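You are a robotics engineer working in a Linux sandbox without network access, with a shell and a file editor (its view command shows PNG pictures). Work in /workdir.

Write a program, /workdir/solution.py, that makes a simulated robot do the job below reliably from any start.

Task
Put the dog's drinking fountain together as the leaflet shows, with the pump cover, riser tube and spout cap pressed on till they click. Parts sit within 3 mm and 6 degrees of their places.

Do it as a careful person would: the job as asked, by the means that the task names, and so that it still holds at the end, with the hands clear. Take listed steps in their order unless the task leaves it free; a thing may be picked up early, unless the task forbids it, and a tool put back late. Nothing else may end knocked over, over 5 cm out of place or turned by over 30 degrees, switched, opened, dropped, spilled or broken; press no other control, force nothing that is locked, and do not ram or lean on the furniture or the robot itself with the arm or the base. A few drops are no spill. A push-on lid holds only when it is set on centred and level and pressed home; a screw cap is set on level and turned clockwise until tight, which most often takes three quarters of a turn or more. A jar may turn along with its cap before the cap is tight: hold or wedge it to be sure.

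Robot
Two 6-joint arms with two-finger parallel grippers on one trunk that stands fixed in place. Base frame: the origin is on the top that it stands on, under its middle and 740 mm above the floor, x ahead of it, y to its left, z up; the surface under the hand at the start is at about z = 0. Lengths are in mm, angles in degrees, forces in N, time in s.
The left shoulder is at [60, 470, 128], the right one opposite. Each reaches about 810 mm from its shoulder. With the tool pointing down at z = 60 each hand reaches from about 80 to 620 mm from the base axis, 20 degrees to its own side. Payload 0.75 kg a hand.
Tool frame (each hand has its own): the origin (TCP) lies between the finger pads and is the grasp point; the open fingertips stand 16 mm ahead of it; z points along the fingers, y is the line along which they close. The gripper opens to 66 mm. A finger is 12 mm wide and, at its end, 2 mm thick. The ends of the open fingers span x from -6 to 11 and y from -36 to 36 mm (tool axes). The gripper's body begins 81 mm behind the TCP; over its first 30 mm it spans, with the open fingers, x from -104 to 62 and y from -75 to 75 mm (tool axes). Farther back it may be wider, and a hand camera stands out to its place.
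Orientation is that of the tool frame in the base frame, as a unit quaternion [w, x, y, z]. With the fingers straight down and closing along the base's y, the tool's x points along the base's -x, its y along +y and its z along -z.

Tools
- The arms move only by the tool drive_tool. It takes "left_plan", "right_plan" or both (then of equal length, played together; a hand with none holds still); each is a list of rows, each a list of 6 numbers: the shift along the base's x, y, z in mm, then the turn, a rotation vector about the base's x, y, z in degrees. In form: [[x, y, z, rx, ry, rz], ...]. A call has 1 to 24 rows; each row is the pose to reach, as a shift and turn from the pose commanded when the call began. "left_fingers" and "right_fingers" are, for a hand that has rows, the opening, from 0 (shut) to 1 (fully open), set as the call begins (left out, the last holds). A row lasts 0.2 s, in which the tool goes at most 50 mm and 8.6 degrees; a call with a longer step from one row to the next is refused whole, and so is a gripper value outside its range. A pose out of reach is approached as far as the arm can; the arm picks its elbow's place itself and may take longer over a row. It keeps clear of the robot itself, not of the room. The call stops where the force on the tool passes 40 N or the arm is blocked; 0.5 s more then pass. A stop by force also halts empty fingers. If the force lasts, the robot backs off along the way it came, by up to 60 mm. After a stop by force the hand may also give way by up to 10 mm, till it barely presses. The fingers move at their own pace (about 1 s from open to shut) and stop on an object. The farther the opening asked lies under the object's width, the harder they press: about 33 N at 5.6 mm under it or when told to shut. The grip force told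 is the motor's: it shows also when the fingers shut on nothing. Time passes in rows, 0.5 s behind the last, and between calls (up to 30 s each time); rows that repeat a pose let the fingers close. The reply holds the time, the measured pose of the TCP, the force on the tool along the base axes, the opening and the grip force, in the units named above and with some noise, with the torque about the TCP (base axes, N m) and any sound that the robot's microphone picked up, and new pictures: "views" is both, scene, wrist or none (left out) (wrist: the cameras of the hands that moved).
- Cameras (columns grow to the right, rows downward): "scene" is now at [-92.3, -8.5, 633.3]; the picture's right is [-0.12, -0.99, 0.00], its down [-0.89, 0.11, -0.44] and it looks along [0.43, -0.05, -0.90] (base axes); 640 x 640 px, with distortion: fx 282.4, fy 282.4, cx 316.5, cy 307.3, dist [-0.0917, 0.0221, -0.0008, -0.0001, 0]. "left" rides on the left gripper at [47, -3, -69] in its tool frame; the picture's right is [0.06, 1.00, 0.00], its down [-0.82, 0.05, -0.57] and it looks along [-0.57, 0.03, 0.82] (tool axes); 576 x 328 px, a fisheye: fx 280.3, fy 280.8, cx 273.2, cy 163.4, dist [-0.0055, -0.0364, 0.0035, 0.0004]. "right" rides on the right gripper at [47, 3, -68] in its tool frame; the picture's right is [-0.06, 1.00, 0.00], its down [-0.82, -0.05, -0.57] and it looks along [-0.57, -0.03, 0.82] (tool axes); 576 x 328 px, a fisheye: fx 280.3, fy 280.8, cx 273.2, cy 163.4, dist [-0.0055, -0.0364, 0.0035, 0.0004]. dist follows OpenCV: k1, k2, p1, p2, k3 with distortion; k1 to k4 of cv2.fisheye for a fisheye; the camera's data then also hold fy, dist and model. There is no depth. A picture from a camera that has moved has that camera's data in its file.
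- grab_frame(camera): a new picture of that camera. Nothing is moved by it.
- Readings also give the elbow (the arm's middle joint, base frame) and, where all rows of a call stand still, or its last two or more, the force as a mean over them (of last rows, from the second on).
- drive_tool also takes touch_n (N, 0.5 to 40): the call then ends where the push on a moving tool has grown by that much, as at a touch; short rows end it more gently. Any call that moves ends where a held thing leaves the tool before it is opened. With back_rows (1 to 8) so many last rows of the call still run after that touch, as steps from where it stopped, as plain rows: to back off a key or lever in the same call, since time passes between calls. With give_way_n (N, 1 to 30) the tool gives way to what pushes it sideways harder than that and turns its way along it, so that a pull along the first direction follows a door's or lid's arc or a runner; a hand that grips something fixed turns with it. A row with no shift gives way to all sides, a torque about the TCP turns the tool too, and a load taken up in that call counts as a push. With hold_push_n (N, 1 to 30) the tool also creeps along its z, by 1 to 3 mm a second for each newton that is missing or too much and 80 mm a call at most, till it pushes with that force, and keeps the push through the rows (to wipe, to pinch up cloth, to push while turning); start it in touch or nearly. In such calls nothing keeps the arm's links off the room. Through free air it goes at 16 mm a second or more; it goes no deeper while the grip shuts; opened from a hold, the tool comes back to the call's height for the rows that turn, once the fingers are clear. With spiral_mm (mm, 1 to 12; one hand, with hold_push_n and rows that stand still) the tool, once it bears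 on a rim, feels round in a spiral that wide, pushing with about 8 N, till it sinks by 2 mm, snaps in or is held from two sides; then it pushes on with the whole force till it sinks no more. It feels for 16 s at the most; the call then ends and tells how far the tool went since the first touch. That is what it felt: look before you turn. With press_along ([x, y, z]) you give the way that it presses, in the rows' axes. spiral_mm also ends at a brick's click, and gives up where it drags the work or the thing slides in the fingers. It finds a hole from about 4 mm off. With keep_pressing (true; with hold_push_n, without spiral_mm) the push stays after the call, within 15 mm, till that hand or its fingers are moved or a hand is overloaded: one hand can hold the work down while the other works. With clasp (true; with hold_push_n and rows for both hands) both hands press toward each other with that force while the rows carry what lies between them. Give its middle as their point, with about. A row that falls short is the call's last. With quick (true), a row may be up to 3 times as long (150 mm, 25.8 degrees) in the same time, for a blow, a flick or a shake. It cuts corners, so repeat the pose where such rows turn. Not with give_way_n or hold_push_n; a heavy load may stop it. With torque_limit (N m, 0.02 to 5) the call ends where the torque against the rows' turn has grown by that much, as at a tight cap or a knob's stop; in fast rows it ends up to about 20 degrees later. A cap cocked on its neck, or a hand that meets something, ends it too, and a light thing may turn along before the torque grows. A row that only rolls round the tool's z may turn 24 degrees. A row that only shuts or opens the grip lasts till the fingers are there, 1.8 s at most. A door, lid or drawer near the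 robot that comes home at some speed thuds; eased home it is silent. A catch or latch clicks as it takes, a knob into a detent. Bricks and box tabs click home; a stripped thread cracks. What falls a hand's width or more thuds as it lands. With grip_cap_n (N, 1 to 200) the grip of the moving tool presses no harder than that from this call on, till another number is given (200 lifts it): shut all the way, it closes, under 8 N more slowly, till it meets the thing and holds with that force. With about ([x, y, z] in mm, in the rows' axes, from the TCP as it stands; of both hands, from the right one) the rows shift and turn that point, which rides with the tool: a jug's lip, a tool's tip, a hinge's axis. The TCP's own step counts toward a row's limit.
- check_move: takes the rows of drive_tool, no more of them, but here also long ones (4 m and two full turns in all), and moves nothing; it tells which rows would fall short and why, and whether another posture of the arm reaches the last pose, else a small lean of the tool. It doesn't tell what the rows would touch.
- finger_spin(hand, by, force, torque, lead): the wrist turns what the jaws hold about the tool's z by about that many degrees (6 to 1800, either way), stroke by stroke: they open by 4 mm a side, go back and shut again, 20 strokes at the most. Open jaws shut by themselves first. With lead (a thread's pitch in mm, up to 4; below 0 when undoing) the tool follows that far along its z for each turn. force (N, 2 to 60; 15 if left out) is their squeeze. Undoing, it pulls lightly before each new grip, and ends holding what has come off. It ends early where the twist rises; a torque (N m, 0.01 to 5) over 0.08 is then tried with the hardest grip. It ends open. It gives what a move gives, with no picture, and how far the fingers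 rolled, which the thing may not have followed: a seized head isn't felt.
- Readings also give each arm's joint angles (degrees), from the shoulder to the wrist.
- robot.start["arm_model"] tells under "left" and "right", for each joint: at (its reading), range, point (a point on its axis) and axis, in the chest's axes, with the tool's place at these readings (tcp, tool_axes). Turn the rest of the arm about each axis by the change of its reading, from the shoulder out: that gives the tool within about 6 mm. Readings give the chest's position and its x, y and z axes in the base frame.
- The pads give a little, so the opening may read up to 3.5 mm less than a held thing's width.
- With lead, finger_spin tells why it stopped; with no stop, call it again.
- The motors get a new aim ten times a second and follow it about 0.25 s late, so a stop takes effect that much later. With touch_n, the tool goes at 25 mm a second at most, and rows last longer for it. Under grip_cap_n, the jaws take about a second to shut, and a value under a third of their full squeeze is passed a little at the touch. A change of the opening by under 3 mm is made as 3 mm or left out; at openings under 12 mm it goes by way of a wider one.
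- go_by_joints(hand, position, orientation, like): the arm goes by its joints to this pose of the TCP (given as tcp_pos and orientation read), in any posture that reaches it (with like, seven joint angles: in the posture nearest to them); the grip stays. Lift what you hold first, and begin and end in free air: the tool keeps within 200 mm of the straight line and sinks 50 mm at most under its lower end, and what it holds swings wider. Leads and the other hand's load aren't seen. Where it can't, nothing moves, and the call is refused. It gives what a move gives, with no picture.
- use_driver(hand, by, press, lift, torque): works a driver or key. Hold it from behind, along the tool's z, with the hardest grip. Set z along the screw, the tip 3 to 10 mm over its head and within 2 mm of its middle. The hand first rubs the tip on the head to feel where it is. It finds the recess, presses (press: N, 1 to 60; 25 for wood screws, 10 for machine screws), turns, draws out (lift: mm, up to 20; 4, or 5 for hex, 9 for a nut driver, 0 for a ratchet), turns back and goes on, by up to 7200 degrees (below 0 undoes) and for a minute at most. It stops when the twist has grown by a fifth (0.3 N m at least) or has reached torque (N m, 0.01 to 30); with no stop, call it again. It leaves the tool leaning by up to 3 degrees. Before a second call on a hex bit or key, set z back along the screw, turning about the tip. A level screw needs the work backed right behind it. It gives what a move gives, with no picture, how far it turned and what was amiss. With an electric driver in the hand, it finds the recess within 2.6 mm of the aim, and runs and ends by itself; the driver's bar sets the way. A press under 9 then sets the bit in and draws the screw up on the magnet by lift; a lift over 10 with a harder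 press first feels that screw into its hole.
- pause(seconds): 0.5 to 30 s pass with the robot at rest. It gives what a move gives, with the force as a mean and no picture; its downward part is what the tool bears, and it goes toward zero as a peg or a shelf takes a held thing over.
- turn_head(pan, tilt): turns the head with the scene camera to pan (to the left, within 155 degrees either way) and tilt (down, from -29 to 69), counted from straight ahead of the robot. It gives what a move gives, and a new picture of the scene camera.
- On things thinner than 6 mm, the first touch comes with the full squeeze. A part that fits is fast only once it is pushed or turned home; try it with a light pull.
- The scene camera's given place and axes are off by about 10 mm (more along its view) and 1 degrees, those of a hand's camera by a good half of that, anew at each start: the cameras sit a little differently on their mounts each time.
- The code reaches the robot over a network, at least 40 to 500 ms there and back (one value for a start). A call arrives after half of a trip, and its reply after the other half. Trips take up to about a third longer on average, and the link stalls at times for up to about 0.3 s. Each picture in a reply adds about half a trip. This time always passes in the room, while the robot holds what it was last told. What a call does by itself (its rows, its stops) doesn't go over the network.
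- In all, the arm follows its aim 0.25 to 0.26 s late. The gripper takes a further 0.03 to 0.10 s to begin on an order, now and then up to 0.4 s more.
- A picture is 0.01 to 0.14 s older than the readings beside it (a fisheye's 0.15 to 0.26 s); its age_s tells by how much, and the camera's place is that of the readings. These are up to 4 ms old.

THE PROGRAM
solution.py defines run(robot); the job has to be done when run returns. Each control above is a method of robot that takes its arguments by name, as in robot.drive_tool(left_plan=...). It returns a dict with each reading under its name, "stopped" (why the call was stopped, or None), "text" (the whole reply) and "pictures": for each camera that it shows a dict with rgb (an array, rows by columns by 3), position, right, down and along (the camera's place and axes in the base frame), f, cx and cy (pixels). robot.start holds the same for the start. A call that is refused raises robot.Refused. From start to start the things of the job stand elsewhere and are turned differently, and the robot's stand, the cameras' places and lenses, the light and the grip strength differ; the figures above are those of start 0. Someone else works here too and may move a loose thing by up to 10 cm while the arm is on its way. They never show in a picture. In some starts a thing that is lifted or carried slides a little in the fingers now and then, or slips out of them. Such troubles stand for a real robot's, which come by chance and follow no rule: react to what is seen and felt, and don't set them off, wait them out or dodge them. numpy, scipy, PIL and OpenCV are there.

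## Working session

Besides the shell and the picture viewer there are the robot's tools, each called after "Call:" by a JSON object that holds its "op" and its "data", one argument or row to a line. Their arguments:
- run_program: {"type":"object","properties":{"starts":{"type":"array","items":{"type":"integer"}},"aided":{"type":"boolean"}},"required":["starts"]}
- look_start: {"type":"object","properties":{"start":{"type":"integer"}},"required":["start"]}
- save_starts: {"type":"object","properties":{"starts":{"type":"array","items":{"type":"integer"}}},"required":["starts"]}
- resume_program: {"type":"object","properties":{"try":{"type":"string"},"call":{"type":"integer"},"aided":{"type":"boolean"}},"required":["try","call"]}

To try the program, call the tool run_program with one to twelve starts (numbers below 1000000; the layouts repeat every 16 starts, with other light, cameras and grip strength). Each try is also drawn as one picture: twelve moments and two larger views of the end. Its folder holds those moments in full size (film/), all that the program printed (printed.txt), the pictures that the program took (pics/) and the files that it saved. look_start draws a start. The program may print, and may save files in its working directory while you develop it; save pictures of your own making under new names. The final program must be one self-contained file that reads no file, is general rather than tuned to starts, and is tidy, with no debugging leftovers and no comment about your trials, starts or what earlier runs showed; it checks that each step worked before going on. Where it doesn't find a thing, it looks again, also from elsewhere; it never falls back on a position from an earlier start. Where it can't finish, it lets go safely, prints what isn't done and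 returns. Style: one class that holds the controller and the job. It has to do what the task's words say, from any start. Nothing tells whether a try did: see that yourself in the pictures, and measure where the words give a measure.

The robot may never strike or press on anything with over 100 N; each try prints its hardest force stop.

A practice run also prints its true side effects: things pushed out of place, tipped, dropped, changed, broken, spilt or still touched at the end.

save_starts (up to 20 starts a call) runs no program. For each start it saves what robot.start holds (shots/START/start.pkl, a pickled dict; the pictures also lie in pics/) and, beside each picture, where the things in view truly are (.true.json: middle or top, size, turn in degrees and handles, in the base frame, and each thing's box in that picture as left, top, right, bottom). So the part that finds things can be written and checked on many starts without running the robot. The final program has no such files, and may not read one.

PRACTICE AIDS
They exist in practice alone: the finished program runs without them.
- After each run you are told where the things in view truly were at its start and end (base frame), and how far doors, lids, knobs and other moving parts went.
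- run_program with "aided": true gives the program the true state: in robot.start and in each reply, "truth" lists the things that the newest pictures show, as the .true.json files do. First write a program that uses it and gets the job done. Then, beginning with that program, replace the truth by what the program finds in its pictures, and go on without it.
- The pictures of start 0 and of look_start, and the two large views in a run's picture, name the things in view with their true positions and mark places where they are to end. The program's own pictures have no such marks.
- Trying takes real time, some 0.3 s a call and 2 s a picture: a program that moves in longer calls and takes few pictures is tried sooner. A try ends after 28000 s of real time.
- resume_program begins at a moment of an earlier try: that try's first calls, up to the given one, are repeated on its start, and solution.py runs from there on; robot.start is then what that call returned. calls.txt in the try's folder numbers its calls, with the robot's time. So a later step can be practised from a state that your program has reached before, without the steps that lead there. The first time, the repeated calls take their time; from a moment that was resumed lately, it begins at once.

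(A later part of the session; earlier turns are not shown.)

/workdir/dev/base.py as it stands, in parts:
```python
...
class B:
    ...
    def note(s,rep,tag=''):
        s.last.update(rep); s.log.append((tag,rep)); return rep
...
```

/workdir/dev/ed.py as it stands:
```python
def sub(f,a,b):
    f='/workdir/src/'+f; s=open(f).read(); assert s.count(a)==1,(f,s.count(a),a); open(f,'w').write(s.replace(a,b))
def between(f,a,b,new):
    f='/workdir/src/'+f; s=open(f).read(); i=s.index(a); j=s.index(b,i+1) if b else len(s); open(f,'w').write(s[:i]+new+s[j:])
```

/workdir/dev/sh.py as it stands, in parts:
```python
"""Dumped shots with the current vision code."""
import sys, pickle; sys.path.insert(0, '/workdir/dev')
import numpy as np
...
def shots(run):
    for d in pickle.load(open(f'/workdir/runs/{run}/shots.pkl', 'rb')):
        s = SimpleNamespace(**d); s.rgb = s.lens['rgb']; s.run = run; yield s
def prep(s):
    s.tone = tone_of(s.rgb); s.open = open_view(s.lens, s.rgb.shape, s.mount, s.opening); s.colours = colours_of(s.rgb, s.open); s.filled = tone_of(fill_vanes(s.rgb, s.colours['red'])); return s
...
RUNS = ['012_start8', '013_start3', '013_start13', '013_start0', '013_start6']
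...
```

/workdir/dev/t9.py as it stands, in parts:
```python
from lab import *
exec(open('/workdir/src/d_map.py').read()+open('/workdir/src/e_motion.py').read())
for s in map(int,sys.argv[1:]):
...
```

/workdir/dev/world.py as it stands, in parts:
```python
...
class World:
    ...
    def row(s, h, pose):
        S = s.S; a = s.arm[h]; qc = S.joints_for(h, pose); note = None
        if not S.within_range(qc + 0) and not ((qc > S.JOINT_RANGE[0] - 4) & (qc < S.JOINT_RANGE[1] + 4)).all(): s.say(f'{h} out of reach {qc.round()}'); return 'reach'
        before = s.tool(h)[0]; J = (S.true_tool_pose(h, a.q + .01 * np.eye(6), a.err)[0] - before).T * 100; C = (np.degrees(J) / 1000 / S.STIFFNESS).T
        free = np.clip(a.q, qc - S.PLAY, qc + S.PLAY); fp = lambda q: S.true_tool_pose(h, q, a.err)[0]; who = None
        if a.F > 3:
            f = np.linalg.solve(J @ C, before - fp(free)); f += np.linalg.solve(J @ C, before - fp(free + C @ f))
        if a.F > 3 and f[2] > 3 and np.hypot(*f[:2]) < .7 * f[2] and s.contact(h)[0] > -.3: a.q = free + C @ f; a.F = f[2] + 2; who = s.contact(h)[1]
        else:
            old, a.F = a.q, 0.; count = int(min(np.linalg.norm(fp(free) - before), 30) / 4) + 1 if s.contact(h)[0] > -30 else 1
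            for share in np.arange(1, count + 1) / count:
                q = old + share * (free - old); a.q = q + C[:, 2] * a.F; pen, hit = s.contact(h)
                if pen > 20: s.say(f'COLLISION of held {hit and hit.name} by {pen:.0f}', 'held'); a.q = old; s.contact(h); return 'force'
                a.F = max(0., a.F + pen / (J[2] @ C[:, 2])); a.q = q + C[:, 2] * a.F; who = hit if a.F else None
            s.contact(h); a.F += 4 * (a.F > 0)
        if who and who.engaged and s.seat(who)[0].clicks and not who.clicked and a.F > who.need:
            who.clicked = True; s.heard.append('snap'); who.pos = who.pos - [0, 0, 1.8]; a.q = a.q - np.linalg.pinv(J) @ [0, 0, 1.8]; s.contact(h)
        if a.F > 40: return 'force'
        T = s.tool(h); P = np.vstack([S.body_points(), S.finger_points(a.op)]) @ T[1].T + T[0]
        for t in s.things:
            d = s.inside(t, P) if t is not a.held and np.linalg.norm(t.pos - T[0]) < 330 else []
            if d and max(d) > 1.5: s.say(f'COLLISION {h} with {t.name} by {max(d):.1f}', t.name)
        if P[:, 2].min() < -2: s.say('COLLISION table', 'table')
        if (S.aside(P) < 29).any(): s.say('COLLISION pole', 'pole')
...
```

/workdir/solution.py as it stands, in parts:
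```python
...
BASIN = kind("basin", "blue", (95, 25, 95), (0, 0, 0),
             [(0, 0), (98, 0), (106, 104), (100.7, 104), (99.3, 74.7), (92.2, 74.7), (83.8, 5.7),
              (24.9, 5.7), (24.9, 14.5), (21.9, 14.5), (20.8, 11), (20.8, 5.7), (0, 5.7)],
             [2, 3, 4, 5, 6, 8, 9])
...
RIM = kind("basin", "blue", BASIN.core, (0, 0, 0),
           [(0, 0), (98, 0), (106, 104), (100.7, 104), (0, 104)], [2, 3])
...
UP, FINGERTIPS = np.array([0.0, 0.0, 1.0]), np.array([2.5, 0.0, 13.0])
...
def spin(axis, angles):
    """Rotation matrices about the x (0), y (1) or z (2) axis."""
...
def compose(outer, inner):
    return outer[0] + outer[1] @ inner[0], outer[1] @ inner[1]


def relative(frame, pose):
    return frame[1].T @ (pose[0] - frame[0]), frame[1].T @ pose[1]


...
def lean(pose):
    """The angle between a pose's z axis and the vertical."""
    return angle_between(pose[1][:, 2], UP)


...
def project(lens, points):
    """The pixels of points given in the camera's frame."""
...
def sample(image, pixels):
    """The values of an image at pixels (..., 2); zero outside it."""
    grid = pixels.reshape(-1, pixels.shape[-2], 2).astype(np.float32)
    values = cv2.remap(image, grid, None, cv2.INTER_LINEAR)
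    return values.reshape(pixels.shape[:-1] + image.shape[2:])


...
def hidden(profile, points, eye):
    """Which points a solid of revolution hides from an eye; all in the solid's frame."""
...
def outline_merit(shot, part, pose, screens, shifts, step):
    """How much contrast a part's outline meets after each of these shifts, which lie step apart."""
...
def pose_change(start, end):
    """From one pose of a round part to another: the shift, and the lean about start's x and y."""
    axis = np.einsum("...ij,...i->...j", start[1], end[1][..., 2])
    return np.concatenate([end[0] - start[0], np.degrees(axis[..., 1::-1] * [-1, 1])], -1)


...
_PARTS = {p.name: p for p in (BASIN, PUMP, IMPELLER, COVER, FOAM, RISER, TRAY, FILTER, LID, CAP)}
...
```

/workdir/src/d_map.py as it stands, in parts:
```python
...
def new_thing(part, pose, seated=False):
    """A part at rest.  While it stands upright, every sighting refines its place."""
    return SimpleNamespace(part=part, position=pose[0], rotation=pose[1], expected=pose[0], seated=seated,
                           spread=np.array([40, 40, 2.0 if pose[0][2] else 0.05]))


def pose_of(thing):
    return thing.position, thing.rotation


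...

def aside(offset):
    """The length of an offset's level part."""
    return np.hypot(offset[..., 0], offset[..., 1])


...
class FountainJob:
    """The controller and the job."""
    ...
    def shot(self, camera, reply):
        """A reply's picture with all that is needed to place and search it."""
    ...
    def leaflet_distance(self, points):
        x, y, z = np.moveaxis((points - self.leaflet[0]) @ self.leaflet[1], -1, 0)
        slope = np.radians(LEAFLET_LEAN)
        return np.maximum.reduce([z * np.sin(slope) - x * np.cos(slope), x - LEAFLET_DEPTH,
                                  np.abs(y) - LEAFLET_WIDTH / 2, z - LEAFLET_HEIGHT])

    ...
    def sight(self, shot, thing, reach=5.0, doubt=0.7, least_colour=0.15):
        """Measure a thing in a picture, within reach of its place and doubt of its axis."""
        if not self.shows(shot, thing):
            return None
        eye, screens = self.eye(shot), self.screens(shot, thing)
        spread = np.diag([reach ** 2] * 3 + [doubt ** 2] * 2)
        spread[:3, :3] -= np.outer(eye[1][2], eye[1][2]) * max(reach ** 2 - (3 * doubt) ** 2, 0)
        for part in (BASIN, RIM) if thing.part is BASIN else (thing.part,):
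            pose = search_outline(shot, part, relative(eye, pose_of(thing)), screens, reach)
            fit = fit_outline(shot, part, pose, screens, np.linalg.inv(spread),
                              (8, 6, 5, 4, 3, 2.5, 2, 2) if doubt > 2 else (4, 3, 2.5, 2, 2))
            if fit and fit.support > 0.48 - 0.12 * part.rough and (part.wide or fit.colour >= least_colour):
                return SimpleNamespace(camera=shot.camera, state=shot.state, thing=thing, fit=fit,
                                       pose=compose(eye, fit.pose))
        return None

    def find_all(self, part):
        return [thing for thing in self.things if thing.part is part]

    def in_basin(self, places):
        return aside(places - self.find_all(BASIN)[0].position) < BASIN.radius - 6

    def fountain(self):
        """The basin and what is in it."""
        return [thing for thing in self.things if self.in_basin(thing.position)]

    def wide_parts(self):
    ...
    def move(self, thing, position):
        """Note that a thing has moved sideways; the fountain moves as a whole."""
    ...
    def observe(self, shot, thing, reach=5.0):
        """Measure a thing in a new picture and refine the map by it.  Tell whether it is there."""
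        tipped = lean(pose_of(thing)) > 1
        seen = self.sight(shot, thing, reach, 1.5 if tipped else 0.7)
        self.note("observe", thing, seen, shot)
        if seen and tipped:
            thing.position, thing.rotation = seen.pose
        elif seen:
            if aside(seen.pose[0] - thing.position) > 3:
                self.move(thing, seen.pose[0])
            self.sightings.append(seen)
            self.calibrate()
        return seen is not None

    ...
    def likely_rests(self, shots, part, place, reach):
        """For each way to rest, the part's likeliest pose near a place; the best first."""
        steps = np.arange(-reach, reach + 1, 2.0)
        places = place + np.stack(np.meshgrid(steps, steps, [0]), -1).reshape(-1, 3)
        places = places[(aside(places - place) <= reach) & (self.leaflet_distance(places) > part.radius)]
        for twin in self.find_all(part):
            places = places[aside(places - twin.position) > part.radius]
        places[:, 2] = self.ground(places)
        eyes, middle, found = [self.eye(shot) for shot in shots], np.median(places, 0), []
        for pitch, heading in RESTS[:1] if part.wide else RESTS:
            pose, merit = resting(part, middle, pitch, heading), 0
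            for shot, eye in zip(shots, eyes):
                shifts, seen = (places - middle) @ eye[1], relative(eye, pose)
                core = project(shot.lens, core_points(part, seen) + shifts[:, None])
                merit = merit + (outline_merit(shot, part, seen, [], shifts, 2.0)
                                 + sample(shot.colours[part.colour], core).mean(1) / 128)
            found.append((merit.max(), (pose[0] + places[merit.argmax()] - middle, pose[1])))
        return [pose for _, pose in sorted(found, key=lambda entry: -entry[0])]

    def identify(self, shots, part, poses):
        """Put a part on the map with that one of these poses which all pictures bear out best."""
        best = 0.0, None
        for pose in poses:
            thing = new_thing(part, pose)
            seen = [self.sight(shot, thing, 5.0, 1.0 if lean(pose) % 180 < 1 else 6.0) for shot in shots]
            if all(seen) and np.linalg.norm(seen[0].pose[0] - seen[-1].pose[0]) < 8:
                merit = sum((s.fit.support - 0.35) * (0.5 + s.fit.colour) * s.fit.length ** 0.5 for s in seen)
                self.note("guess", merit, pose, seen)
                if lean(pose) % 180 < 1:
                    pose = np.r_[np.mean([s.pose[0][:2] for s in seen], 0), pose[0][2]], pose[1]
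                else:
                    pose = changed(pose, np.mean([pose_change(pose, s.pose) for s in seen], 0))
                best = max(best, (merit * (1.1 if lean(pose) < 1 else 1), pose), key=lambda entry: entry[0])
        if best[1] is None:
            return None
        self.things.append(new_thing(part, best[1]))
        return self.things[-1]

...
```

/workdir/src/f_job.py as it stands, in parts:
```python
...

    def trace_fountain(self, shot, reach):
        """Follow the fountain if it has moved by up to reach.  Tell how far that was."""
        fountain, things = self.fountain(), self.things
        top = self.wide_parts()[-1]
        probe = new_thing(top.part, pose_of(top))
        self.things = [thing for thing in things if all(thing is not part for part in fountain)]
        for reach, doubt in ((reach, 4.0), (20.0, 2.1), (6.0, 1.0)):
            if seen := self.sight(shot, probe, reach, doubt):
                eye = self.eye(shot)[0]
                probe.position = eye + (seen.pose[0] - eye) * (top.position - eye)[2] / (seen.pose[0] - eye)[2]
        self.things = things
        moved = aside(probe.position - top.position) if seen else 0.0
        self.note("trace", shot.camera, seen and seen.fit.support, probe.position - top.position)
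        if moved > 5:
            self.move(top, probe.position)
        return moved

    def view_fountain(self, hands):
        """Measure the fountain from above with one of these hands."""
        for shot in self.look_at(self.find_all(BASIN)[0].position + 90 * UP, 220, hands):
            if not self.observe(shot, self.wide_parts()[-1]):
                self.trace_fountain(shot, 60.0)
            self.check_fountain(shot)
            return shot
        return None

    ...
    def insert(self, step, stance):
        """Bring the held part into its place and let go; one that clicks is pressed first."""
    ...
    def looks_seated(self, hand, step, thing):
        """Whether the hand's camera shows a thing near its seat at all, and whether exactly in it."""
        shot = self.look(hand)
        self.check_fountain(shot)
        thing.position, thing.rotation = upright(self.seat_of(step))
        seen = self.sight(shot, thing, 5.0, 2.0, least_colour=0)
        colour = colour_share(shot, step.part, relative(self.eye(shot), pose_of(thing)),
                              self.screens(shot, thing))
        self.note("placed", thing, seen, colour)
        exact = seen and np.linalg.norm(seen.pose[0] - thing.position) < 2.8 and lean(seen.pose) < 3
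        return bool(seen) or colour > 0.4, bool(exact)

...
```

```bash
cd /workdir && cat > /tmp/jobs.txt <<'E'
6 1 move:impeller:94:180 move:tray:80 slide:cap:8:0
1 1 move:riser:80:90 move:lid:100 move:filter:60
2 1 basin:pump:60 basin:tray:80 basin:cap:90
4 1 slip:pump:high:90 slip:cover:lift slip:tray:high slip:filter:in
5 1 slip:impeller:in:90 slip:foam:high:90 slip:lid:lift hard:cap:36
7 1 slip:riser:in:90 slip:cap:in:180 basin:filter:50
8 1 move:pump:30:90 move:cover:70:180 slide:riser:5:12 move:cap:50:90
9 1 slip:cover:in:90 slip:cap:high:90 move:foam:90:180
E
time (cat /tmp/jobs.txt | xargs -P2 -L1 timeout 280 python3 dev/play.py)
```

```text
1_1_move-riser-80-90_move-lid-100_move-filter-60: calls 112 wall 25 unfitted ['foam sleeve', 'filter tray', 'carbon filter', 'carbon filter', 'steel lid', 'pump cover', 'riser tube', 'spout cap', 'pump impeller'] unused [['move', 'riser', '80', '90'], ['move', 'lid', '100'], ['move', 'filter', '60']]
  [15] right out of reach [ 62.  38.  28.   0. 115.  61.] | [16] right out of reach [ 63.  40.  25.  -0. 116.  63.] | [17] right out of reach [ 63.  39.  26.  -0. 115.  61.] | [18] right out of reach [ 63.  40.  25.  -0. 116.  63.] | [19] right out of reach [ 63.  39.  27.  -0. 115.  61.] | [20] right out of reach [ 63.  40.  25.  -0. 116.  63.] | [21] right out of reach [ 64.  38.  28.  -0. 115.  61.] | [22] right out of reach [ 63.  40.  25.  -0. 116.  63.] | [23] right out of reach [ 63.  38.  28.  -0. 115.  63.] | [24] right out of reach [ 63.  40.  25.  -0. 116.  63.] | [25] right out of reach [ 62.  38.  28.  -0. 115.  61.] | [26] right out of reach [ 63.  40.  25.  -0. 116.  63.] | [27] right out of reach [ 62.  38.  28.  -0. 115.  61.] | [67] right out of reach [ 63.  40.  25.  -0. 116.  63.] | [72] right out of reach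 [ 63.  40.  26.  -0. 115.  61.] | [73] right out of reach [ 63. 
   the impeller: the right hand was stopped on its way. | Trouble with the impeller: the right hand was stopped on its way. | Trouble with the impeller: the right hand was stopped on its way. | Trouble with the impeller: the right hand was stopped on its way. | Trouble with the impeller: the right hand was stopped on its way. | Trouble with the impeller: the right hand was stopped on its way. | Trouble with the impeller: the right hand was stopped on its way. | Giving up: the impeller could not be fitted. | The hands are not clear: the right hand was stopped on its way. | Not fitted: impeller, pump cover, foam sleeve, riser tube, filter tray, carbon filter, carbon filter, steel lid, spout cap.
2_1_basin-pump-60_basin-tray-80_basin-cap-90: calls 586 wall 59 unfitted ['filter tray', 'carbon filter', 'carbon filter', 'steel lid', 'spout cap'] unused [['basin', 'cap', '90']]
  [48] SHOVE fountain basin by [-55. -18.   0.] lean 0 | [448] SHOVE fountain basin by [-73.  30.   0.] lean 0
  was. | Trouble with the filter tray: the basin is not where it was. | Trouble with the filter tray: the basin is not where it was. | Trouble with the filter tray: the basin is not where it was. | Trouble with the filter tray: the basin is not where it was. | Trouble with the filter tray: the basin is not where it was. | Trouble with the filter tray: the basin is not where it was. | Trouble with the filter tray: the basin is not where it was. | Trouble with the filter tray: the basin is not where it was. | Trouble with the filter tray: the basin is not where it was. | Giving up: the filter tray could not be fitted. | Not fitted: filter tray, carbon filter, carbon filter, steel lid, spout cap.
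6_1_move-impeller-94-180_move-tray-80_slide-cap-8-0: calls 819 wall 94 unfitted [] unused []
  [71] SHOVE pump impeller by [-27. -90.   0.] lean 180 | [213] COLLISION right with pump impeller by 4.6 | [534] SHOVE filter tray by [-12. -79.   0.] lean 0 | [751] SLIDE spout cap
  Trouble with the impeller: the impeller is not where it was. | Trouble with the impeller: the impeller cannot be reached. | Trouble with the impeller: the impeller is not between the fingers. | Trouble with the filter tray: the filter tray is not where it was. | The fountain is put together.
4_1_slip-pump-high-90_slip-cover-lift_slip-tray-high_slip-filter-in: calls 398 wall 76 unfitted ['foam sleeve', 'filter tray', 'carbon filter', 'carbon filter', 'steel lid', 'pump cover', 'riser tube', 'spout cap'] unused [['slip', 'cover', 'lift'], ['slip', 'tray', 'high'], ['slip', 'filter', 'in']]
  [47] fountain pump falls 107 | [47] SLIP fountain pump -> [ 462. -165.   20.] lean 90
  over: the basin is not where it was. | Trouble with the pump cover: the pump cover cannot be reached. | Trouble with the pump cover: the basin is not where it was. | Trouble with the pump cover: the basin is not where it was. | Trouble with the pump cover: the basin is not where it was. | Trouble with the pump cover: the basin is not where it was. | Trouble with the pump cover: the basin is not where it was. | Trouble with the pump cover: the basin is not where it was. | Trouble with the pump cover: the basin is not where it was. | Giving up: the pump cover could not be fitted. | Not fitted: pump cover, foam sleeve, riser tube, filter tray, carbon filter, carbon filter, steel lid, spout cap.
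7_1_slip-riser-in-90_slip-cap-in-180_basin-filter-50: calls 108 wall 24 unfitted ['fountain pump', 'pump impeller', 'foam sleeve', 'filter tray', 'carbon filter', 'carbon filter', 'steel lid', 'pump cover', 'riser tube', 'spout cap'] unused [['slip', 'riser', 'in', '90'], ['slip', 'cap', 'in', '180'], ['basin', 'filter', '50']]
  [15] right out of reach [ 62.  37.  29.   0. 114.  60.] | [16] right out of reach [ 63.  40.  26.  -0. 115.  63.] | [17] right out of reach [ 62.  38.  28.  -0. 115.  61.] | [18] right out of reach [ 63.  40.  26.  -0. 115.  63.] | [19] right out of reach [ 63.  38.  28.  -0. 115.  61.] | [20] right out of reach [ 63.  40.  26.  -0. 115.  63.] | [21] right out of reach [ 63.  37.  29.  -0. 114.  61.] | [22] right out of reach [ 63.  40.  26.  -0. 115.  63.] | [23] right out of reach [ 63.  37.  29.  -0. 114.  63.] | [24] right out of reach [ 63.  40.  26.  -0. 115.  63.] | [25] right out of reach [ 62.  37.  29.  -0. 114.  61.] | [26] right out of reach [ 63.  40.  26.  -0. 115.  63.] | [27] right out of reach [ 62.  37.  29.  -0. 114.  61.] | [67] right out of reach [ 63.  40.  26.  -0. 115.  63.] | [71] right out of reach [ 64.  39.  27.   0. 114.  60.] | [72] right out of reach [ 63. 
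  on its way. | Trouble with the pump: the right hand was stopped on its way. | Trouble with the pump: the right hand was stopped on its way. | Trouble with the pump: the right hand was stopped on its way. | Trouble with the pump: the right hand was stopped on its way. | Trouble with the pump: the right hand was stopped on its way. | Trouble with the pump: the right hand was stopped on its way. | Trouble with the pump: the right hand was stopped on its way. | Giving up: the pump could not be fitted. | The hands are not clear: the right hand was stopped on its way. | Not fitted: pump, impeller, pump cover, foam sleeve, riser tube, filter tray, carbon filter, carbon filter, steel lid, spout cap.
5_1_slip-impeller-in-90_slip-foam-high-90_slip-lid-lift_hard-cap-36: calls 812 wall 100 unfitted [] unused []
  [86] pump impeller falls 137 | [86] SLIP pump impeller -> [254. -67.  12.] lean 74 | [347] foam sleeve falls 113 | [347] SLIP foam sleeve -> [424. -65.  29.] lean 90 | [662] steel lid falls 16 | [662] SLIP steel lid -> [ 349. -546.    0.] lean 0
  Trouble with the impeller: the impeller slipped out of the fingers. | Trouble with the foam sleeve: the foam sleeve slipped out of the fingers. | Trouble with the steel lid: the steel lid slipped out of the fingers. | The fountain is put together.
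9_1_slip-cover-in-90_slip-cap-high-90_move-foam-90-180: calls 903 wall 98 unfitted [] unused []
  [223] pump cover falls 123 | [223] SLIP pump cover -> [237. -90.  26.] lean 90 | [367] SHOVE foam sleeve by [  9. -89.   0.] lean 180 | [795] spout cap falls 110 | [795] SLIP spout cap -> [198. 196.  19.] lean 90
  Trouble with the pump cover: the pump cover slipped out of the fingers. | Trouble with the foam sleeve: the foam sleeve is not where it was. | Trouble with the spout cap: the spout cap slipped out of the fingers. | The fountain is put together.
8_1_move-pump-30-90_move-cover-70-180_slide-riser-5-12_move-cap-50-90: calls 877 wall 110 unfitted [] unused []
  [33] SHOVE fountain pump by [ -2. -30.   0.] lean 90 | [216] left out of reach [-62.  55.  28.  -1.  96.  -2.] | [233] left out of reach [-62.  56.  28.  -1.  96.  -2.] | [235] left out of reach [-62.  55.  30.  -1.  95.  -1.] | [269] SHOVE pump cover by [53. 45.  0.] lean 180 | [495] SLIDE riser tube | [750] SHOVE spout cap by [-49.  12.   0.] lean 90
  Trouble with the pump: the pump is not where it was. | Trouble with the pump: the pump is not where it was. | Trouble with the impeller: the left hand was stopped on its way. | Trouble with the pump cover: the pump cover is not where it was. | Trouble with the riser tube: the riser tube has slid in the fingers. | Trouble with the spout cap: the spout cap is not where it was. | The fountain is put together.
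real	4m58.838s
user	9m45.959s
sys	0m4.205s
```

```bash
cd /workdir && sed -i 's/not ((qc > S.JOINT_RANGE\[0\] - 4)/not ((qc > S.JOINT_RANGE[0] - [4, 4, 20, 4, 4, 4])/' dev/world.py; cut -c1-220 /tmp/play/2_1_basin*/mylog.txt | grep -v "press\|aimed\|down\|rests\|grip" | head -50; echo; cut -c1-220 /tmp/play/4_1_slip*/mylog.txt | grep -v "press\|aimed\|down\|rests\|grip" | head -50
```

```text
[29] state 29 pump
[29] plan pump right tilts 5.0 5.0 yaws 80 50 cost 1.07 
[47]    WORLD SHOVE fountain basin by [-55. -18.   0.] lean 0
[51] observe basin UNSEEN
[51] MISHAP the basin is not where it was
[57] trace scene 0.56 [-55.5 -17.4  -0. ]
[86] plan pump right tilts 5.0 5.0 yaws 60 55 cost 1.07 
[123] placed pump [ 0.3  0.3 -0.2] lean 0.2 sup 0.66 col 1.0 true [0.2 0.2 0.  0. ]
[123] state 123 impeller
[123] plan impeller left tilts 40.0 40.0 yaws 325 250 cost 6.87 relay [152.  16.   0.] lean 0
[131] observe impeller 0.76 [-2.6  1.7  2.6]
[143] route gap 45.31 corners 3 [array([625. , 101.3, 192.5]), array([505.7, 348.8, 174.4]), array([154.2,  22. , 230. ])]
[163] plan impeller right tilts 0.0 0.0 yaws 80 55 cost 0.0 
[172] observe impeller 0.8 [-1.1 -1.8  4.5]
[205] placed impeller [-0.6 -0.7  6.4] lean 2.61 sup 0.8 col 1.0 true [0.1 0.3 0.  0. ]
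[216] tips [ 0.   0.1 -0.2] 1.1
[219] placed impeller [-0.7 -0.9  6. ] lean 1.83 sup 0.8 col 1.0 true [0.1 0.3 0.  0. ]
[219] state 219 pump cover
[219] plan pump cover left tilts 0.0 0.0 yaws 330 280 cost 0.44 relay [136.  16.   0.] lean 0
[256] plan pump cover right tilts 0.0 0.0 yaws 90 55 cost 0.05 
[302]   !! drive_tool {'heard': 'snap'}
[307] placed pump cover [ 0.1 -0.7  0.2] lean 0.21 sup 0.72 col 1.0 true [ 0.1 -0.7  0.   0. ]
[307] state 307 foam sleeve
[307] plan foam sleeve left tilts 10.0 10.0 yaws 315 280 cost 2.15 relay [152.  16.   0.] lean 0
[343] plan foam sleeve right tilts 0.0 0.0 yaws 90 55 cost 0.38 
[385] placed foam sleeve [0.3 0.  0.2] lean 0.13 sup 0.88 col 1.0 true [0.4 0.  0.  0. ]
[385] state 385 riser tube
[385] plan riser tube right tilts 0.0 0.0 yaws 30 55 cost 0.0 
[423]   !! drive_tool {'heard': 'snap'}
[428] placed riser tube [-0.1 -0.3  0.2] lean 0.03 sup 0.99 col 1.0 true [-0.2 -0.3  0.   0. ]
[428] state 428 filter tray
[428] plan filter tray left tilts 30.0 30.0 yaws 325 295 cost 5.0 
[447]    WORLD SHOVE fountain basin by [-73.  30.   0.] lean 0
[476] observe basin UNSEEN
[476] MISHAP the basin is not where it was
[482] trace scene None [-82.9 107.7   0. ]
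[486] observe basin UNSEEN
[486] trace right None [0. 0. 0.]
[486] observe basin UNSEEN
[486] MISHAP the basin is not where it was
[491] trace scene None [0. 0. 0.]
[495] observe basin UNSEEN
[495] trace right None [0. 0. 0.]
[495] observe basin UNSEEN
[495] MISHAP the basin is not where it was
[501] trace scene None [-82.9 107.7   0. ]
[504] observe basin UNSEEN
[504] trace right None [0. 0. 0.]
[504] observe basin UNSEEN
[504] MISHAP the basin is not where it was

[29] state 29 pump
[29] plan pump right tilts 5.0 5.0 yaws 40 60 cost 1.64 
[46]    WORLD fountain pump falls 107
[46]    WORLD SLIP fountain pump -> [ 462. -165.   20.] lean 90
[47] MISHAP the pump slipped out of the fingers
[52] trace scene 0.48 [-38.1  85.7   0. ]
[55] observe basin UNSEEN
[55] trace left None [0. 0. 0.]
[55] observe basin UNSEEN
[55] MISHAP the basin is not where it was
[60] trace scene 0.48 [-0.1  0.1  0. ]
[64] observe basin UNSEEN
[64] trace right None [0. 0. 0.]
[64] observe basin UNSEEN
[64] MISHAP the basin is not where it was
[69] trace scene 0.48 [ 0.  -0.3  0. ]
[72] observe basin UNSEEN
[72] trace left 0.86 [ 38.2 -85.3   0. ]
[82] inspect [ 456.3 -186.9    0. ] pump mid [ 460.5 -186.7   19.9] lean 89.37 head -93.1 true [ 460.4 -186.1   -0.    90. ] [((10.6), 90, -90), ((9.8), 74, 90), ((7.1), 90, 90), ((7.0), 90, 75)]
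[82] plan pump right tilts -40.0 50.0 yaws -93 70 cost 20.78 relay [  24. -160.    0.] lean 0
[121] plan pump right tilts 5.0 5.0 yaws 65 60 cost 1.28 
[159] placed pump [-0.2 -0.7 -0.1] lean 0.06 sup 0.67 col 1.0 true [-0.2 -0.7  0.   0. ]
[159] state 159 impeller
[159] plan impeller left tilts 0.0 0.0 yaws 305 260 cost 0.23 relay [136.  48.   0.] lean 0
[166] observe impeller 0.79 [-0.3  0.3  4.1]
[178] load sup 0.73 chi 16.88  [ 0.9 -0.   1. ] [-0.5  0. ]
[182] load sup 0.72 chi 6.34  [ 0.4 -0.1  0.4] [-0.3  0. ]
[195] observe impeller 0.81 [0.3 1.8 3.5]
[195] plan impeller right tilts 0.0 0.0 yaws 95 60 cost 0.04 
[204] observe impeller 0.78 [-0.1 -0.5  4.5]
[237] placed impeller [-1.3 -1.3  6.2] lean 1.94 sup 0.8 col 1.0 true [-0.5 -0.1  0.   0. ]
[248] tips [0.2 0.3 0.1] 2.9
[251] placed impeller [-1.2 -1.3  6.5] lean 2.38 sup 0.8 col 1.0 true [-0.5 -0.1  0.   0. ]
[251] state 251 pump cover
[251] plan pump cover right tilts 10.0 10.0 yaws 15 60 cost 19.08 
[256] observe pump cover UNSEEN
[256] MISHAP the pump cover is not where it was
[261] trace scene 0.48 [-38.3  85.6   0. ]
[265] observe basin UNSEEN
[265] trace left None [0. 0. 0.]
[265] observe basin UNSEEN
[265] MISHAP the basin is not where it was
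[270] trace scene 0.47 [0.2 0.4 0. ]
[273] observe basin UNSEEN
[273] trace left None [0. 0. 0.]
[273] observe basin UNSEEN
[273] MISHAP the basin is not where it was
[278] trace scene 0.49 [-0.   0.1  0. ]
[281] observe basin UNSEEN
[281] trace right None [0. 0. 0.]
```

```bash
cd /workdir && cut -c1-240 /tmp/play/6_1_move*/mylog.txt | grep -v "press\|aimed\|down\|rests" | head -36; echo;  cut -c1-240 /tmp/play/8_1_move*/mylog.txt | grep -v "press\|aimed\|down\|rests" | head -40
```

```text
[29] state 29 pump
[29] plan pump right tilts 5.0 5.0 yaws 50 60 cost 1.98 
[44] grip [-0.2 -0.2  0.5] 38.7
[66] placed pump [-0.4 -0.5 -0.2] lean 0.17 sup 0.63 col 1.0 true [-0.4 -0.5  0.   0. ]
[66] state 66 impeller
[66] plan impeller left tilts 5.0 5.0 yaws 295 285 cost 1.16 relay [168.  80.   0.] lean 0
[70]    WORLD SHOVE pump impeller by [-27. -90.   0.] lean 180
[74] observe impeller UNSEEN
[74] MISHAP the impeller is not where it was
[80] trace scene 0.49 [-0.3  0.2  0. ]
[92] inspect [434.8  21.2   0. ] impeller NONE true [407.7 -68.9  -0.  180. ] []
[108] inspect [404. -64.   0.] impeller mid [402.6 -67.6  10.6] lean 83.48 head 32.31 true [407.7 -68.9  -0.  180. ] [((2.4), 90, 30)]
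[108] MISHAP the impeller cannot be reached
[114] trace scene 0.48 [-0.3  0.2  0. ]
[127] inspect [389.1 -76.1   0. ] impeller NONE true [407.7 -68.9  -0.  180. ] []
[137] inspect [278.7 -88.8   5.7] impeller NONE true [407.7 -68.9  -0.  180. ] []
[151] inspect [424. -80.   0.] impeller mid [408.9 -71.5  23. ] lean 174.39 head 109.04 true [407.7 -68.9  -0.  180. ] [((7.4), 180, 0), ((4.7), 90, -45), ((4.6), 90, -30), ((3.5), 74, -45), ((1.8), 135, -45)]
[151] plan impeller right tilts 50.0 -40.0 yaws 135 360 cost 49.01 relay [ 416. -320.   12.] lean 90
[157] observe impeller 0.68 [ 2.3 -0.5 -6. ]
[163] observe impeller 0.7 [-2.2  2.4 -1.5]
[168] grip [-1.6  0.  -0.6] 21.7
[197] inspect [ 415.6 -318.9    0. ] impeller mid [ 397.6 -318.8   13.1] lean 69.97 head 179.75 true [ 398.  -318.5   -0.    74. ] [((14.1), 74, 165), ((13.9), 74, 180), ((13.9), 74, -165), ((10.4), 90, 180), ((4.4), 135, 165)]
[197] plan impeller right tilts 35.0 -35.0 yaws 360 10 cost 5.96 relay [ 488. -400.    0.] lean 0
[203] observe impeller 0.81 [-4.1  0.6 -0.3]
[212]    WORLD COLLISION right with pump impeller by 4.6
[213] grip [ 0.1 -0.1 -0.4] 0.0
[214] MISHAP the impeller is not between the fingers
[219] trace scene 0.5 [-0.3  0.3  0. ]
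[232] inspect [ 407.9 -318.4    0. ] impeller mid [ 397.8 -319.1   14.3] lean 79.95 head 176.85 true [ 398.  -318.5   -0.    74. ] [((14.5), 90, 165), ((14.2), 90, 180), ((13.9), 74, 165), ((13.8), 74, 180), ((13.8), 74, -165)]
[232] plan impeller right tilts 45.0 -35.0 yaws 357 10 cost 6.82 relay [ 488. -400.    0.] lean 0
[238] observe impeller 0.79 [-4.2  1.6 -3. ]
[248] grip [-0.4 -0.6 -0.2] 21.7
[267] observe impeller 1.0 [-0.4  0.1  5.2]
[267] plan impeller right tilts 0.0 0.0 yaws 10 60 cost 0.0 
[272] observe impeller 0.79 [-1.9 -0.2  4.8]
[278] observe impeller 0.79 [-2.  -0.2  2.9]

[29] state 29 pump
[29] plan pump right tilts 5.0 5.0 yaws 85 60 cost 3.04 
[32]    WORLD SHOVE fountain pump by [ -2. -30.   0.] lean 90
[34] observe pump UNSEEN
[34] MISHAP the pump is not where it was
[40] trace scene 0.54 [ 0.1  0.  -0. ]
[50] inspect [ 327.4 -197.3    0. ] pump mid [ 324.8 -228.2   20.2] lean 90.94 head -132.92 true [ 324.6 -228.1   -0.    90. ] [((12.0), 90, -120), ((10.0), 90, -135), ((9.3), 90, 45)]
[50] plan pump right tilts 5.0 5.0 yaws 47 360 cost 22.41 relay [ 301. -288.   20.] lean 90
[66] grip [-0.2  0.1 -0.7] 38.7
[93] inspect [ 302.2 -287.2    0. ] pump mid [ 281.  -287.9   20.6] lean 96.03 head 176.42 true [ 280.  -287.1   -0.    90. ] [((9.9), 90, 165), ((9.3), 90, 180), ((7.7), 90, 0), ((6.4), 135, 90)]
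[93] plan pump right tilts 55.0 -40.0 yaws 356 40 cost 12.05 relay [ 264. -304.    0.] lean 0
[99] observe pump UNSEEN
[99] MISHAP the pump is not where it was
[105] trace scene 0.54 [ 0.1 -0.   0. ]
[116] inspect [ 302.8 -289.2    0. ] pump mid [ 280.4 -287.2   19.7] lean 90.52 head -179.75 true [ 280.  -287.2   -0.    90. ] [((10.7), 90, -165), ((10.3), 90, 180), ((8.4), 90, 0)]
[116] plan pump right tilts 50.0 -40.0 yaws 0 40 cost 8.92 relay [ 264. -304.    0.] lean 0
[132] grip [-0.7  0.  -0.2] 38.7
[149] plan pump right tilts 5.0 5.0 yaws 40 60 cost 1.08 
[165] grip [0.  0.  0.4] 38.7
[188] placed pump [-0.2  0.5 -0.1] lean 0.23 sup 0.67 col 1.0 true [-0.2  0.5  0.   0. ]
[188] state 188 impeller
[188] plan impeller left tilts 10.0 10.0 yaws 300 300 cost 1.67 
[195] observe impeller 0.79 [-1.   1.4  3.5]
[205] grip [ 0.3 -0.   0.6] 21.7
[215] load sup 0.71 chi 3.3 SLID [1.5 0.  2.5] [-6.9 -0.1]
[215]    WORLD left out of reach [-62.  55.  28.  -1.  96.  -2.]
[216]   !! drive_tool {'out of reach': 'True'}
[232]    WORLD left out of reach [-62.  56.  28.  -1.  96.  -2.]
[233]   !! drive_tool {'out of reach': 'True'}
[234] placed impeller [-1.1  0.9  4.1] lean 2.24 sup 0.8 col 1.0 true [-0.5  0.1  0.   0. ]
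[234]    WORLD left out of reach [-62.  55.  30.  -1.  95.  -1.]
[235]   !! drive_tool {'out of reach': 'True'}
[235] MISHAP the left hand was stopped on its way
[237] route gap 16.4 corners 3 [array([335.6, -41.4,  90.4]), array([248.2,  88.9, 257.9]), array([250., 470., 230.])]
[242] trace scene 0.54 [0.1 0.  0. ]
[249] placed impeller [-1.5 -1.   6.7] lean 2.15 sup 0.79 col 1.0 true [-0.5  0.1  0.   0. ]
[260] tips [-0.1 -0.1 -0.6] 1.1
[263] placed impeller [-1.4 -1.2  6.3] lean 1.95 sup 0.8 col 1.0 true [-0.5  0.1  0.   0. ]
[263] state 263 pump cover
[263] plan pump cover left tilts 10.0 10.0 yaws 285 300 cost 6.92 
```

```bash
cd /workdir && python3 - <<'E'
import sys; sys.path.insert(0,'/workdir/dev')
from ed import *
sub('d_map.py','''                return SimpleNamespace(camera=shot.camera, state=shot.state, thing=thing, fit=fit,
                                       pose=compose(eye, fit.pose))
''','''                pose = compose(eye, fit.pose)
                return SimpleNamespace(camera=shot.camera, state=shot.state, thing=thing, fit=fit, pose=pose,
                                       level=levelled(part, pose, pose_of(thing), eye[0]))
''')
sub('d_map.py','''def aside(offset):''','''def levelled(part, pose, like, eye):
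    """A pose slid along the line of sight until the part's waist is as high as in another pose."""
    waist, wanted = [place + part.waist * axes[:, 2] - eye for place, axes in (pose, like)]
    return pose[0] + waist * (wanted[2] / waist[2] - 1), pose[1]


def level_shifts(reach, step):
    """A grid of shifts along the table."""
    steps = np.arange(-(reach // step), reach // step + 1) * step
    shifts = np.stack(np.meshgrid(steps, steps, [0.0]), -1).reshape(-1, 3)
    return shifts[aside(shifts) <= reach]


def aside(offset):''')
sub('d_map.py','''        return [thing for thing in self.things if self.in_basin(thing.position)]
''','''        return [thing for thing in self.things
                if thing.part is BASIN or (self.in_basin(thing.position) and thing.position[2] > 1)]
''')
sub('d_map.py','''        seen = self.sight(shot, thing, reach, 1.5 if tipped else 0.7)
''','''        seen = self.sight(shot, thing, reach, 4.0 if tipped else 0.7)
''')
sub('d_map.py','''            thing.position, thing.rotation = seen.pose
        elif seen:
            if aside(seen.pose[0] - thing.position) > 3:
                self.move(thing, seen.pose[0])
''','''            thing.position, thing.rotation = seen.level
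        elif seen:
            if aside(seen.level[0] - thing.position) > 3:
                self.move(thing, seen.level[0])
''')
sub('d_map.py','''        steps = np.arange(-reach, reach + 1, 2.0)
        places = place + np.stack(np.meshgrid(steps, steps, [0]), -1).reshape(-1, 3)
        places = places[(aside(places - place) <= reach) & (self.leaflet_distance(places) > part.radius)]
''','''        places = place + level_shifts(reach, 2.0)
        places = places[self.leaflet_distance(places) > part.radius]
''')
sub('d_map.py','''            if all(seen) and np.linalg.norm(seen[0].pose[0] - seen[-1].pose[0]) < 8:''','''            if all(seen) and np.linalg.norm(seen[0].level[0] - seen[-1].level[0]) < 8:''')
sub('d_map.py','''np.mean([s.pose[0][:2] for s in seen], 0)''','''np.mean([s.level[0][:2] for s in seen], 0)''')
sub('d_map.py','''[pose_change(pose, s.pose) for s in seen]''','''[pose_change(pose, s.level) for s in seen]''')
between('f_job.py','    def trace_fountain','    def view_fountain','''    def trace_fountain(self, shot, reach):
        """Follow the fountain, by its rim and its blue wall, if it has moved.  Tell how far that was."""
        basin, eye, shifts = self.find_all(BASIN)[0], self.eye(shot), level_shifts(reach, 2.0)
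        pose = relative(eye, pose_of(basin))
        wall = spin(2, np.arange(0, 360, 10))[:, :, 0] * 102.5 + 52 * UP
        wall = wall[~hidden(RIM.profile, wall, eye[0] - basin.position)]
        merit = outline_merit(shot, RIM, pose, [], shifts @ eye[1], 2.0)
        if len(wall):
            pixels = project(shot.lens, (basin.position + wall + shifts[:, None] - eye[0]) @ eye[1])
            merit *= 1 + sample(shot.colours["blue"], pixels).mean(1) / 255
        shift = shifts[merit.argmax()]
        self.note("trace", shot.camera, shift, merit.max(), merit[aside(shifts) < 5].max())
        if merit.max() <= 1.1 * merit[aside(shifts) < 5].max():
            return 0.0
        self.move(basin, basin.position + shift)
        return aside(shift)

''')
sub('f_job.py','''        exact = seen and np.linalg.norm(seen.pose[0] - thing.position) < 2.8 and lean(seen.pose) < 3
''','''        exact = (seen and aside(seen.level[0] - thing.position) < 3 and lean(seen.pose) < 3
                 and abs(seen.pose[0][2] - thing.position[2]) < 2)
''')
E
cat > dev/t14.py <<'E'
"""trace_fountain on real shots with the map displaced."""
from sh import *
import importlib.util, os; os.chdir('/tmp')
spec = importlib.util.spec_from_file_location('sol', '/workdir/solution.py'); S = importlib.util.module_from_spec(spec); spec.loader.exec_module(S)
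def job_for(s, L=[]):
    j=S.FountainJob.__new__(S.FountainJob); j.sightings=[]; j.leaflet=s.leaflet; j.load={}; j.mount={s.camera:s.mount}; j.eye=lambda sh:sh.eye; j.note=lambda *a:L.append(a); s.state=None
    j.things=[S.new_thing(S._PARTS[t[0]],(t[1].copy(),t[3]),t[2]) for t in s.things]; return j
if __name__=='__main__':
  rng=np.random.default_rng(0)
  for run in RUNS[:3]+RUNS[4:]:
    A=list(shots(run)); first=[s for s in A if s.things][0]
    for s in A:
        if s.load: continue
        if s.camera=='scene' and not s.things: s.things=first.things
        if not s.things: continue
        b=s.things[0][1]
        if s.camera!='scene' and (np.linalg.norm((s.eye[0]-b)[:2])>140 or s.eye[0][2]<170): continue
        prep(s); out=[]
        for k in range(4):
            L=[]; j=job_for(s,L); d=spin(2,rng.uniform(0,360))[:,0]*(0 if k==0 else rng.uniform(20,100 if s.camera=='scene' else 50)); j.things[0].position=j.things[0].position+d
            j.trace_fountain(s,130 if s.camera=='scene' else 60); out.append((round(float(np.linalg.norm(j.things[0].position-b))),round(float(L[0][3]),1),round(float(L[0][4]),1)))
        print(run[-7:],s.n,s.camera,(s.eye[0]-b).round(),[t[0][-4:] for t in s.things if t[2]][-1:],out)
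E
dev/build.sh; cd dev; python3 t14.py
```

```text
1896 solution.py
_start8 30 scene [-421.   42.  643.] [] [(0, 13.9, 13.9), (3, 14.0, 7.0), (5, 13.9, 6.8), (4, 13.9, 6.6)]
_start8 171 right [-28. -37. 171.] ['ller'] [(0, 7.2, 7.2), (48, 3.9, 3.9), (3, 5.9, 3.3), (2, 5.9, 3.6)]
_start8 347 right [-30. -39. 242.] ['tube'] [(0, 6.7, 6.7), (46, 3.7, 3.4), (1, 5.3, 3.8), (2, 5.9, 4.2)]
_start8 404 left [-35.  63. 203.] ['tray'] [(0, 7.0, 7.0), (1, 5.8, 3.6), (1, 6.0, 4.1), (3, 4.6, 3.7)]
_start8 454 right [ -4.   4. 220.] ['lter'] [(0, 6.8, 6.8), (3, 4.7, 3.3), (3, 5.5, 2.9), (1, 5.0, 4.0)]
_start8 509 right [ 14. -85. 222.] ['lter'] [(0, 6.2, 6.2), (1, 4.4, 3.0), (31, 4.4, 4.4), (1, 4.9, 3.8)]
_start8 571 right [-15. -46. 240.] [' lid'] [(11, 4.8, 4.1), (11, 4.1, 2.8), (27, 4.2, 4.0), (13, 4.6, 4.0)]
_start8 673 right [-32. -43. 246.] [' cap'] [(0, 3.9, 3.7), (27, 3.6, 3.5), (11, 3.8, 3.2), (11, 3.8, 3.0)]
_start3 29 scene [-431.   37.  642.] [] [(16, 12.8, 8.0), (16, 12.9, 6.4), (16, 12.9, 6.6), (15, 12.9, 7.4)]
_start3 134 right [-28. -37. 173.] ['ller'] [(0, 7.2, 7.2), (30, 4.6, 3.9), (48, 3.9, 3.9), (23, 5.1, 5.0)]
_start3 268 right [-27. -38. 244.] ['tube'] [(0, 6.6, 6.6), (1, 5.1, 3.9), (0, 5.0, 3.6), (1, 5.4, 3.6)]
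_start3 318 left [-36.  58. 201.] ['tray'] [(0, 6.9, 6.9), (1, 4.7, 3.8), (3, 4.7, 3.6), (1, 5.0, 3.5)]
_start3 360 right [-10.   1. 215.] ['lter'] [(0, 7.0, 7.0), (1, 4.8, 3.4), (2, 5.4, 4.6), (18, 4.6, 3.5)]
_start3 398 right [ -2.  -5. 210.] ['lter'] [(0, 6.7, 6.7), (46, 4.1, 4.1), (49, 4.0, 4.0), (1, 5.2, 4.1)]
_start3 441 right [ 17. -45. 232.] [' lid'] [(10, 5.2, 4.3), (11, 4.4, 3.9), (14, 3.8, 3.0), (11, 4.8, 4.1)]
_start3 513 right [-28. -39. 263.] [' cap'] [(11, 4.4, 4.0), (13, 3.9, 2.8), (42, 3.3, 3.3), (21, 4.3, 4.3)]
start13 29 scene [-420.   38.  643.] [] [(20, 11.6, 6.8), (20, 11.4, 6.4), (17, 11.2, 2.8), (18, 11.5, 6.1)]
start13 274 right [-21. -27. 220.] ['tube'] [(0, 6.8, 6.8), (2, 5.2, 4.0), (0, 5.2, 3.5), (1, 5.1, 3.2)]
start13 320 left [-37.  62. 196.] ['tray'] [(0, 6.9, 6.9), (2, 5.8, 4.6), (38, 5.2, 5.2), (2, 5.0, 3.9)]
start13 360 left [ 68.  95. 206.] ['lter'] [(0, 6.7, 6.7), (2, 5.6, 4.2), (6, 6.3, 5.0), (0, 6.0, 3.9)]
start13 428 right [-66. -59. 187.] ['lter'] [(0, 6.2, 6.2), (45, 5.0, 4.8), (62, 4.2, 3.2), (2, 5.5, 4.2)]
start13 468 right [-23. -26. 212.] [' lid'] [(12, 4.4, 3.5), (13, 3.7, 2.7), (13, 4.0, 3.3), (40, 3.2, 2.9)]
start13 541 right [-21. -26. 235.] [' cap'] [(10, 4.0, 3.5), (39, 3.4, 2.6), (46, 3.2, 3.2), (31, 3.1, 3.0)]
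_start6 29 scene [-365.   93.  643.] [] [(12, 12.2, 10.6), (13, 12.7, 3.0), (12, 12.4, 5.2), (11, 12.4, 4.5)]
_start6 71 scene [-355.   95.  627.] ['pump'] [(0, 11.1, 10.8), (7, 11.1, 4.1), (5, 11.1, 6.1), (4, 11.5, 4.4)]
_start6 80 scene [-355.   95.  627.] ['pump'] [(0, 11.1, 10.8), (7, 11.6, 3.6), (6, 11.2, 6.4), (6, 11.1, 5.4)]
_start6 89 scene [-355.   95.  627.] ['pump'] [(0, 11.1, 11.0), (5, 11.5, 3.7), (6, 11.2, 4.2), (6, 10.9, 6.5)]
_start6 98 scene [-355.   95.  627.] ['pump'] [(0, 10.9, 10.8), (4, 11.2, 4.6), (7, 10.9, 4.8), (4, 11.0, 6.5)]
_start6 107 scene [-355.   95.  627.] ['pump'] [(0, 11.1, 10.8), (6, 11.5, 3.8), (6, 11.5, 4.3), (5, 11.2, 4.6)]
```

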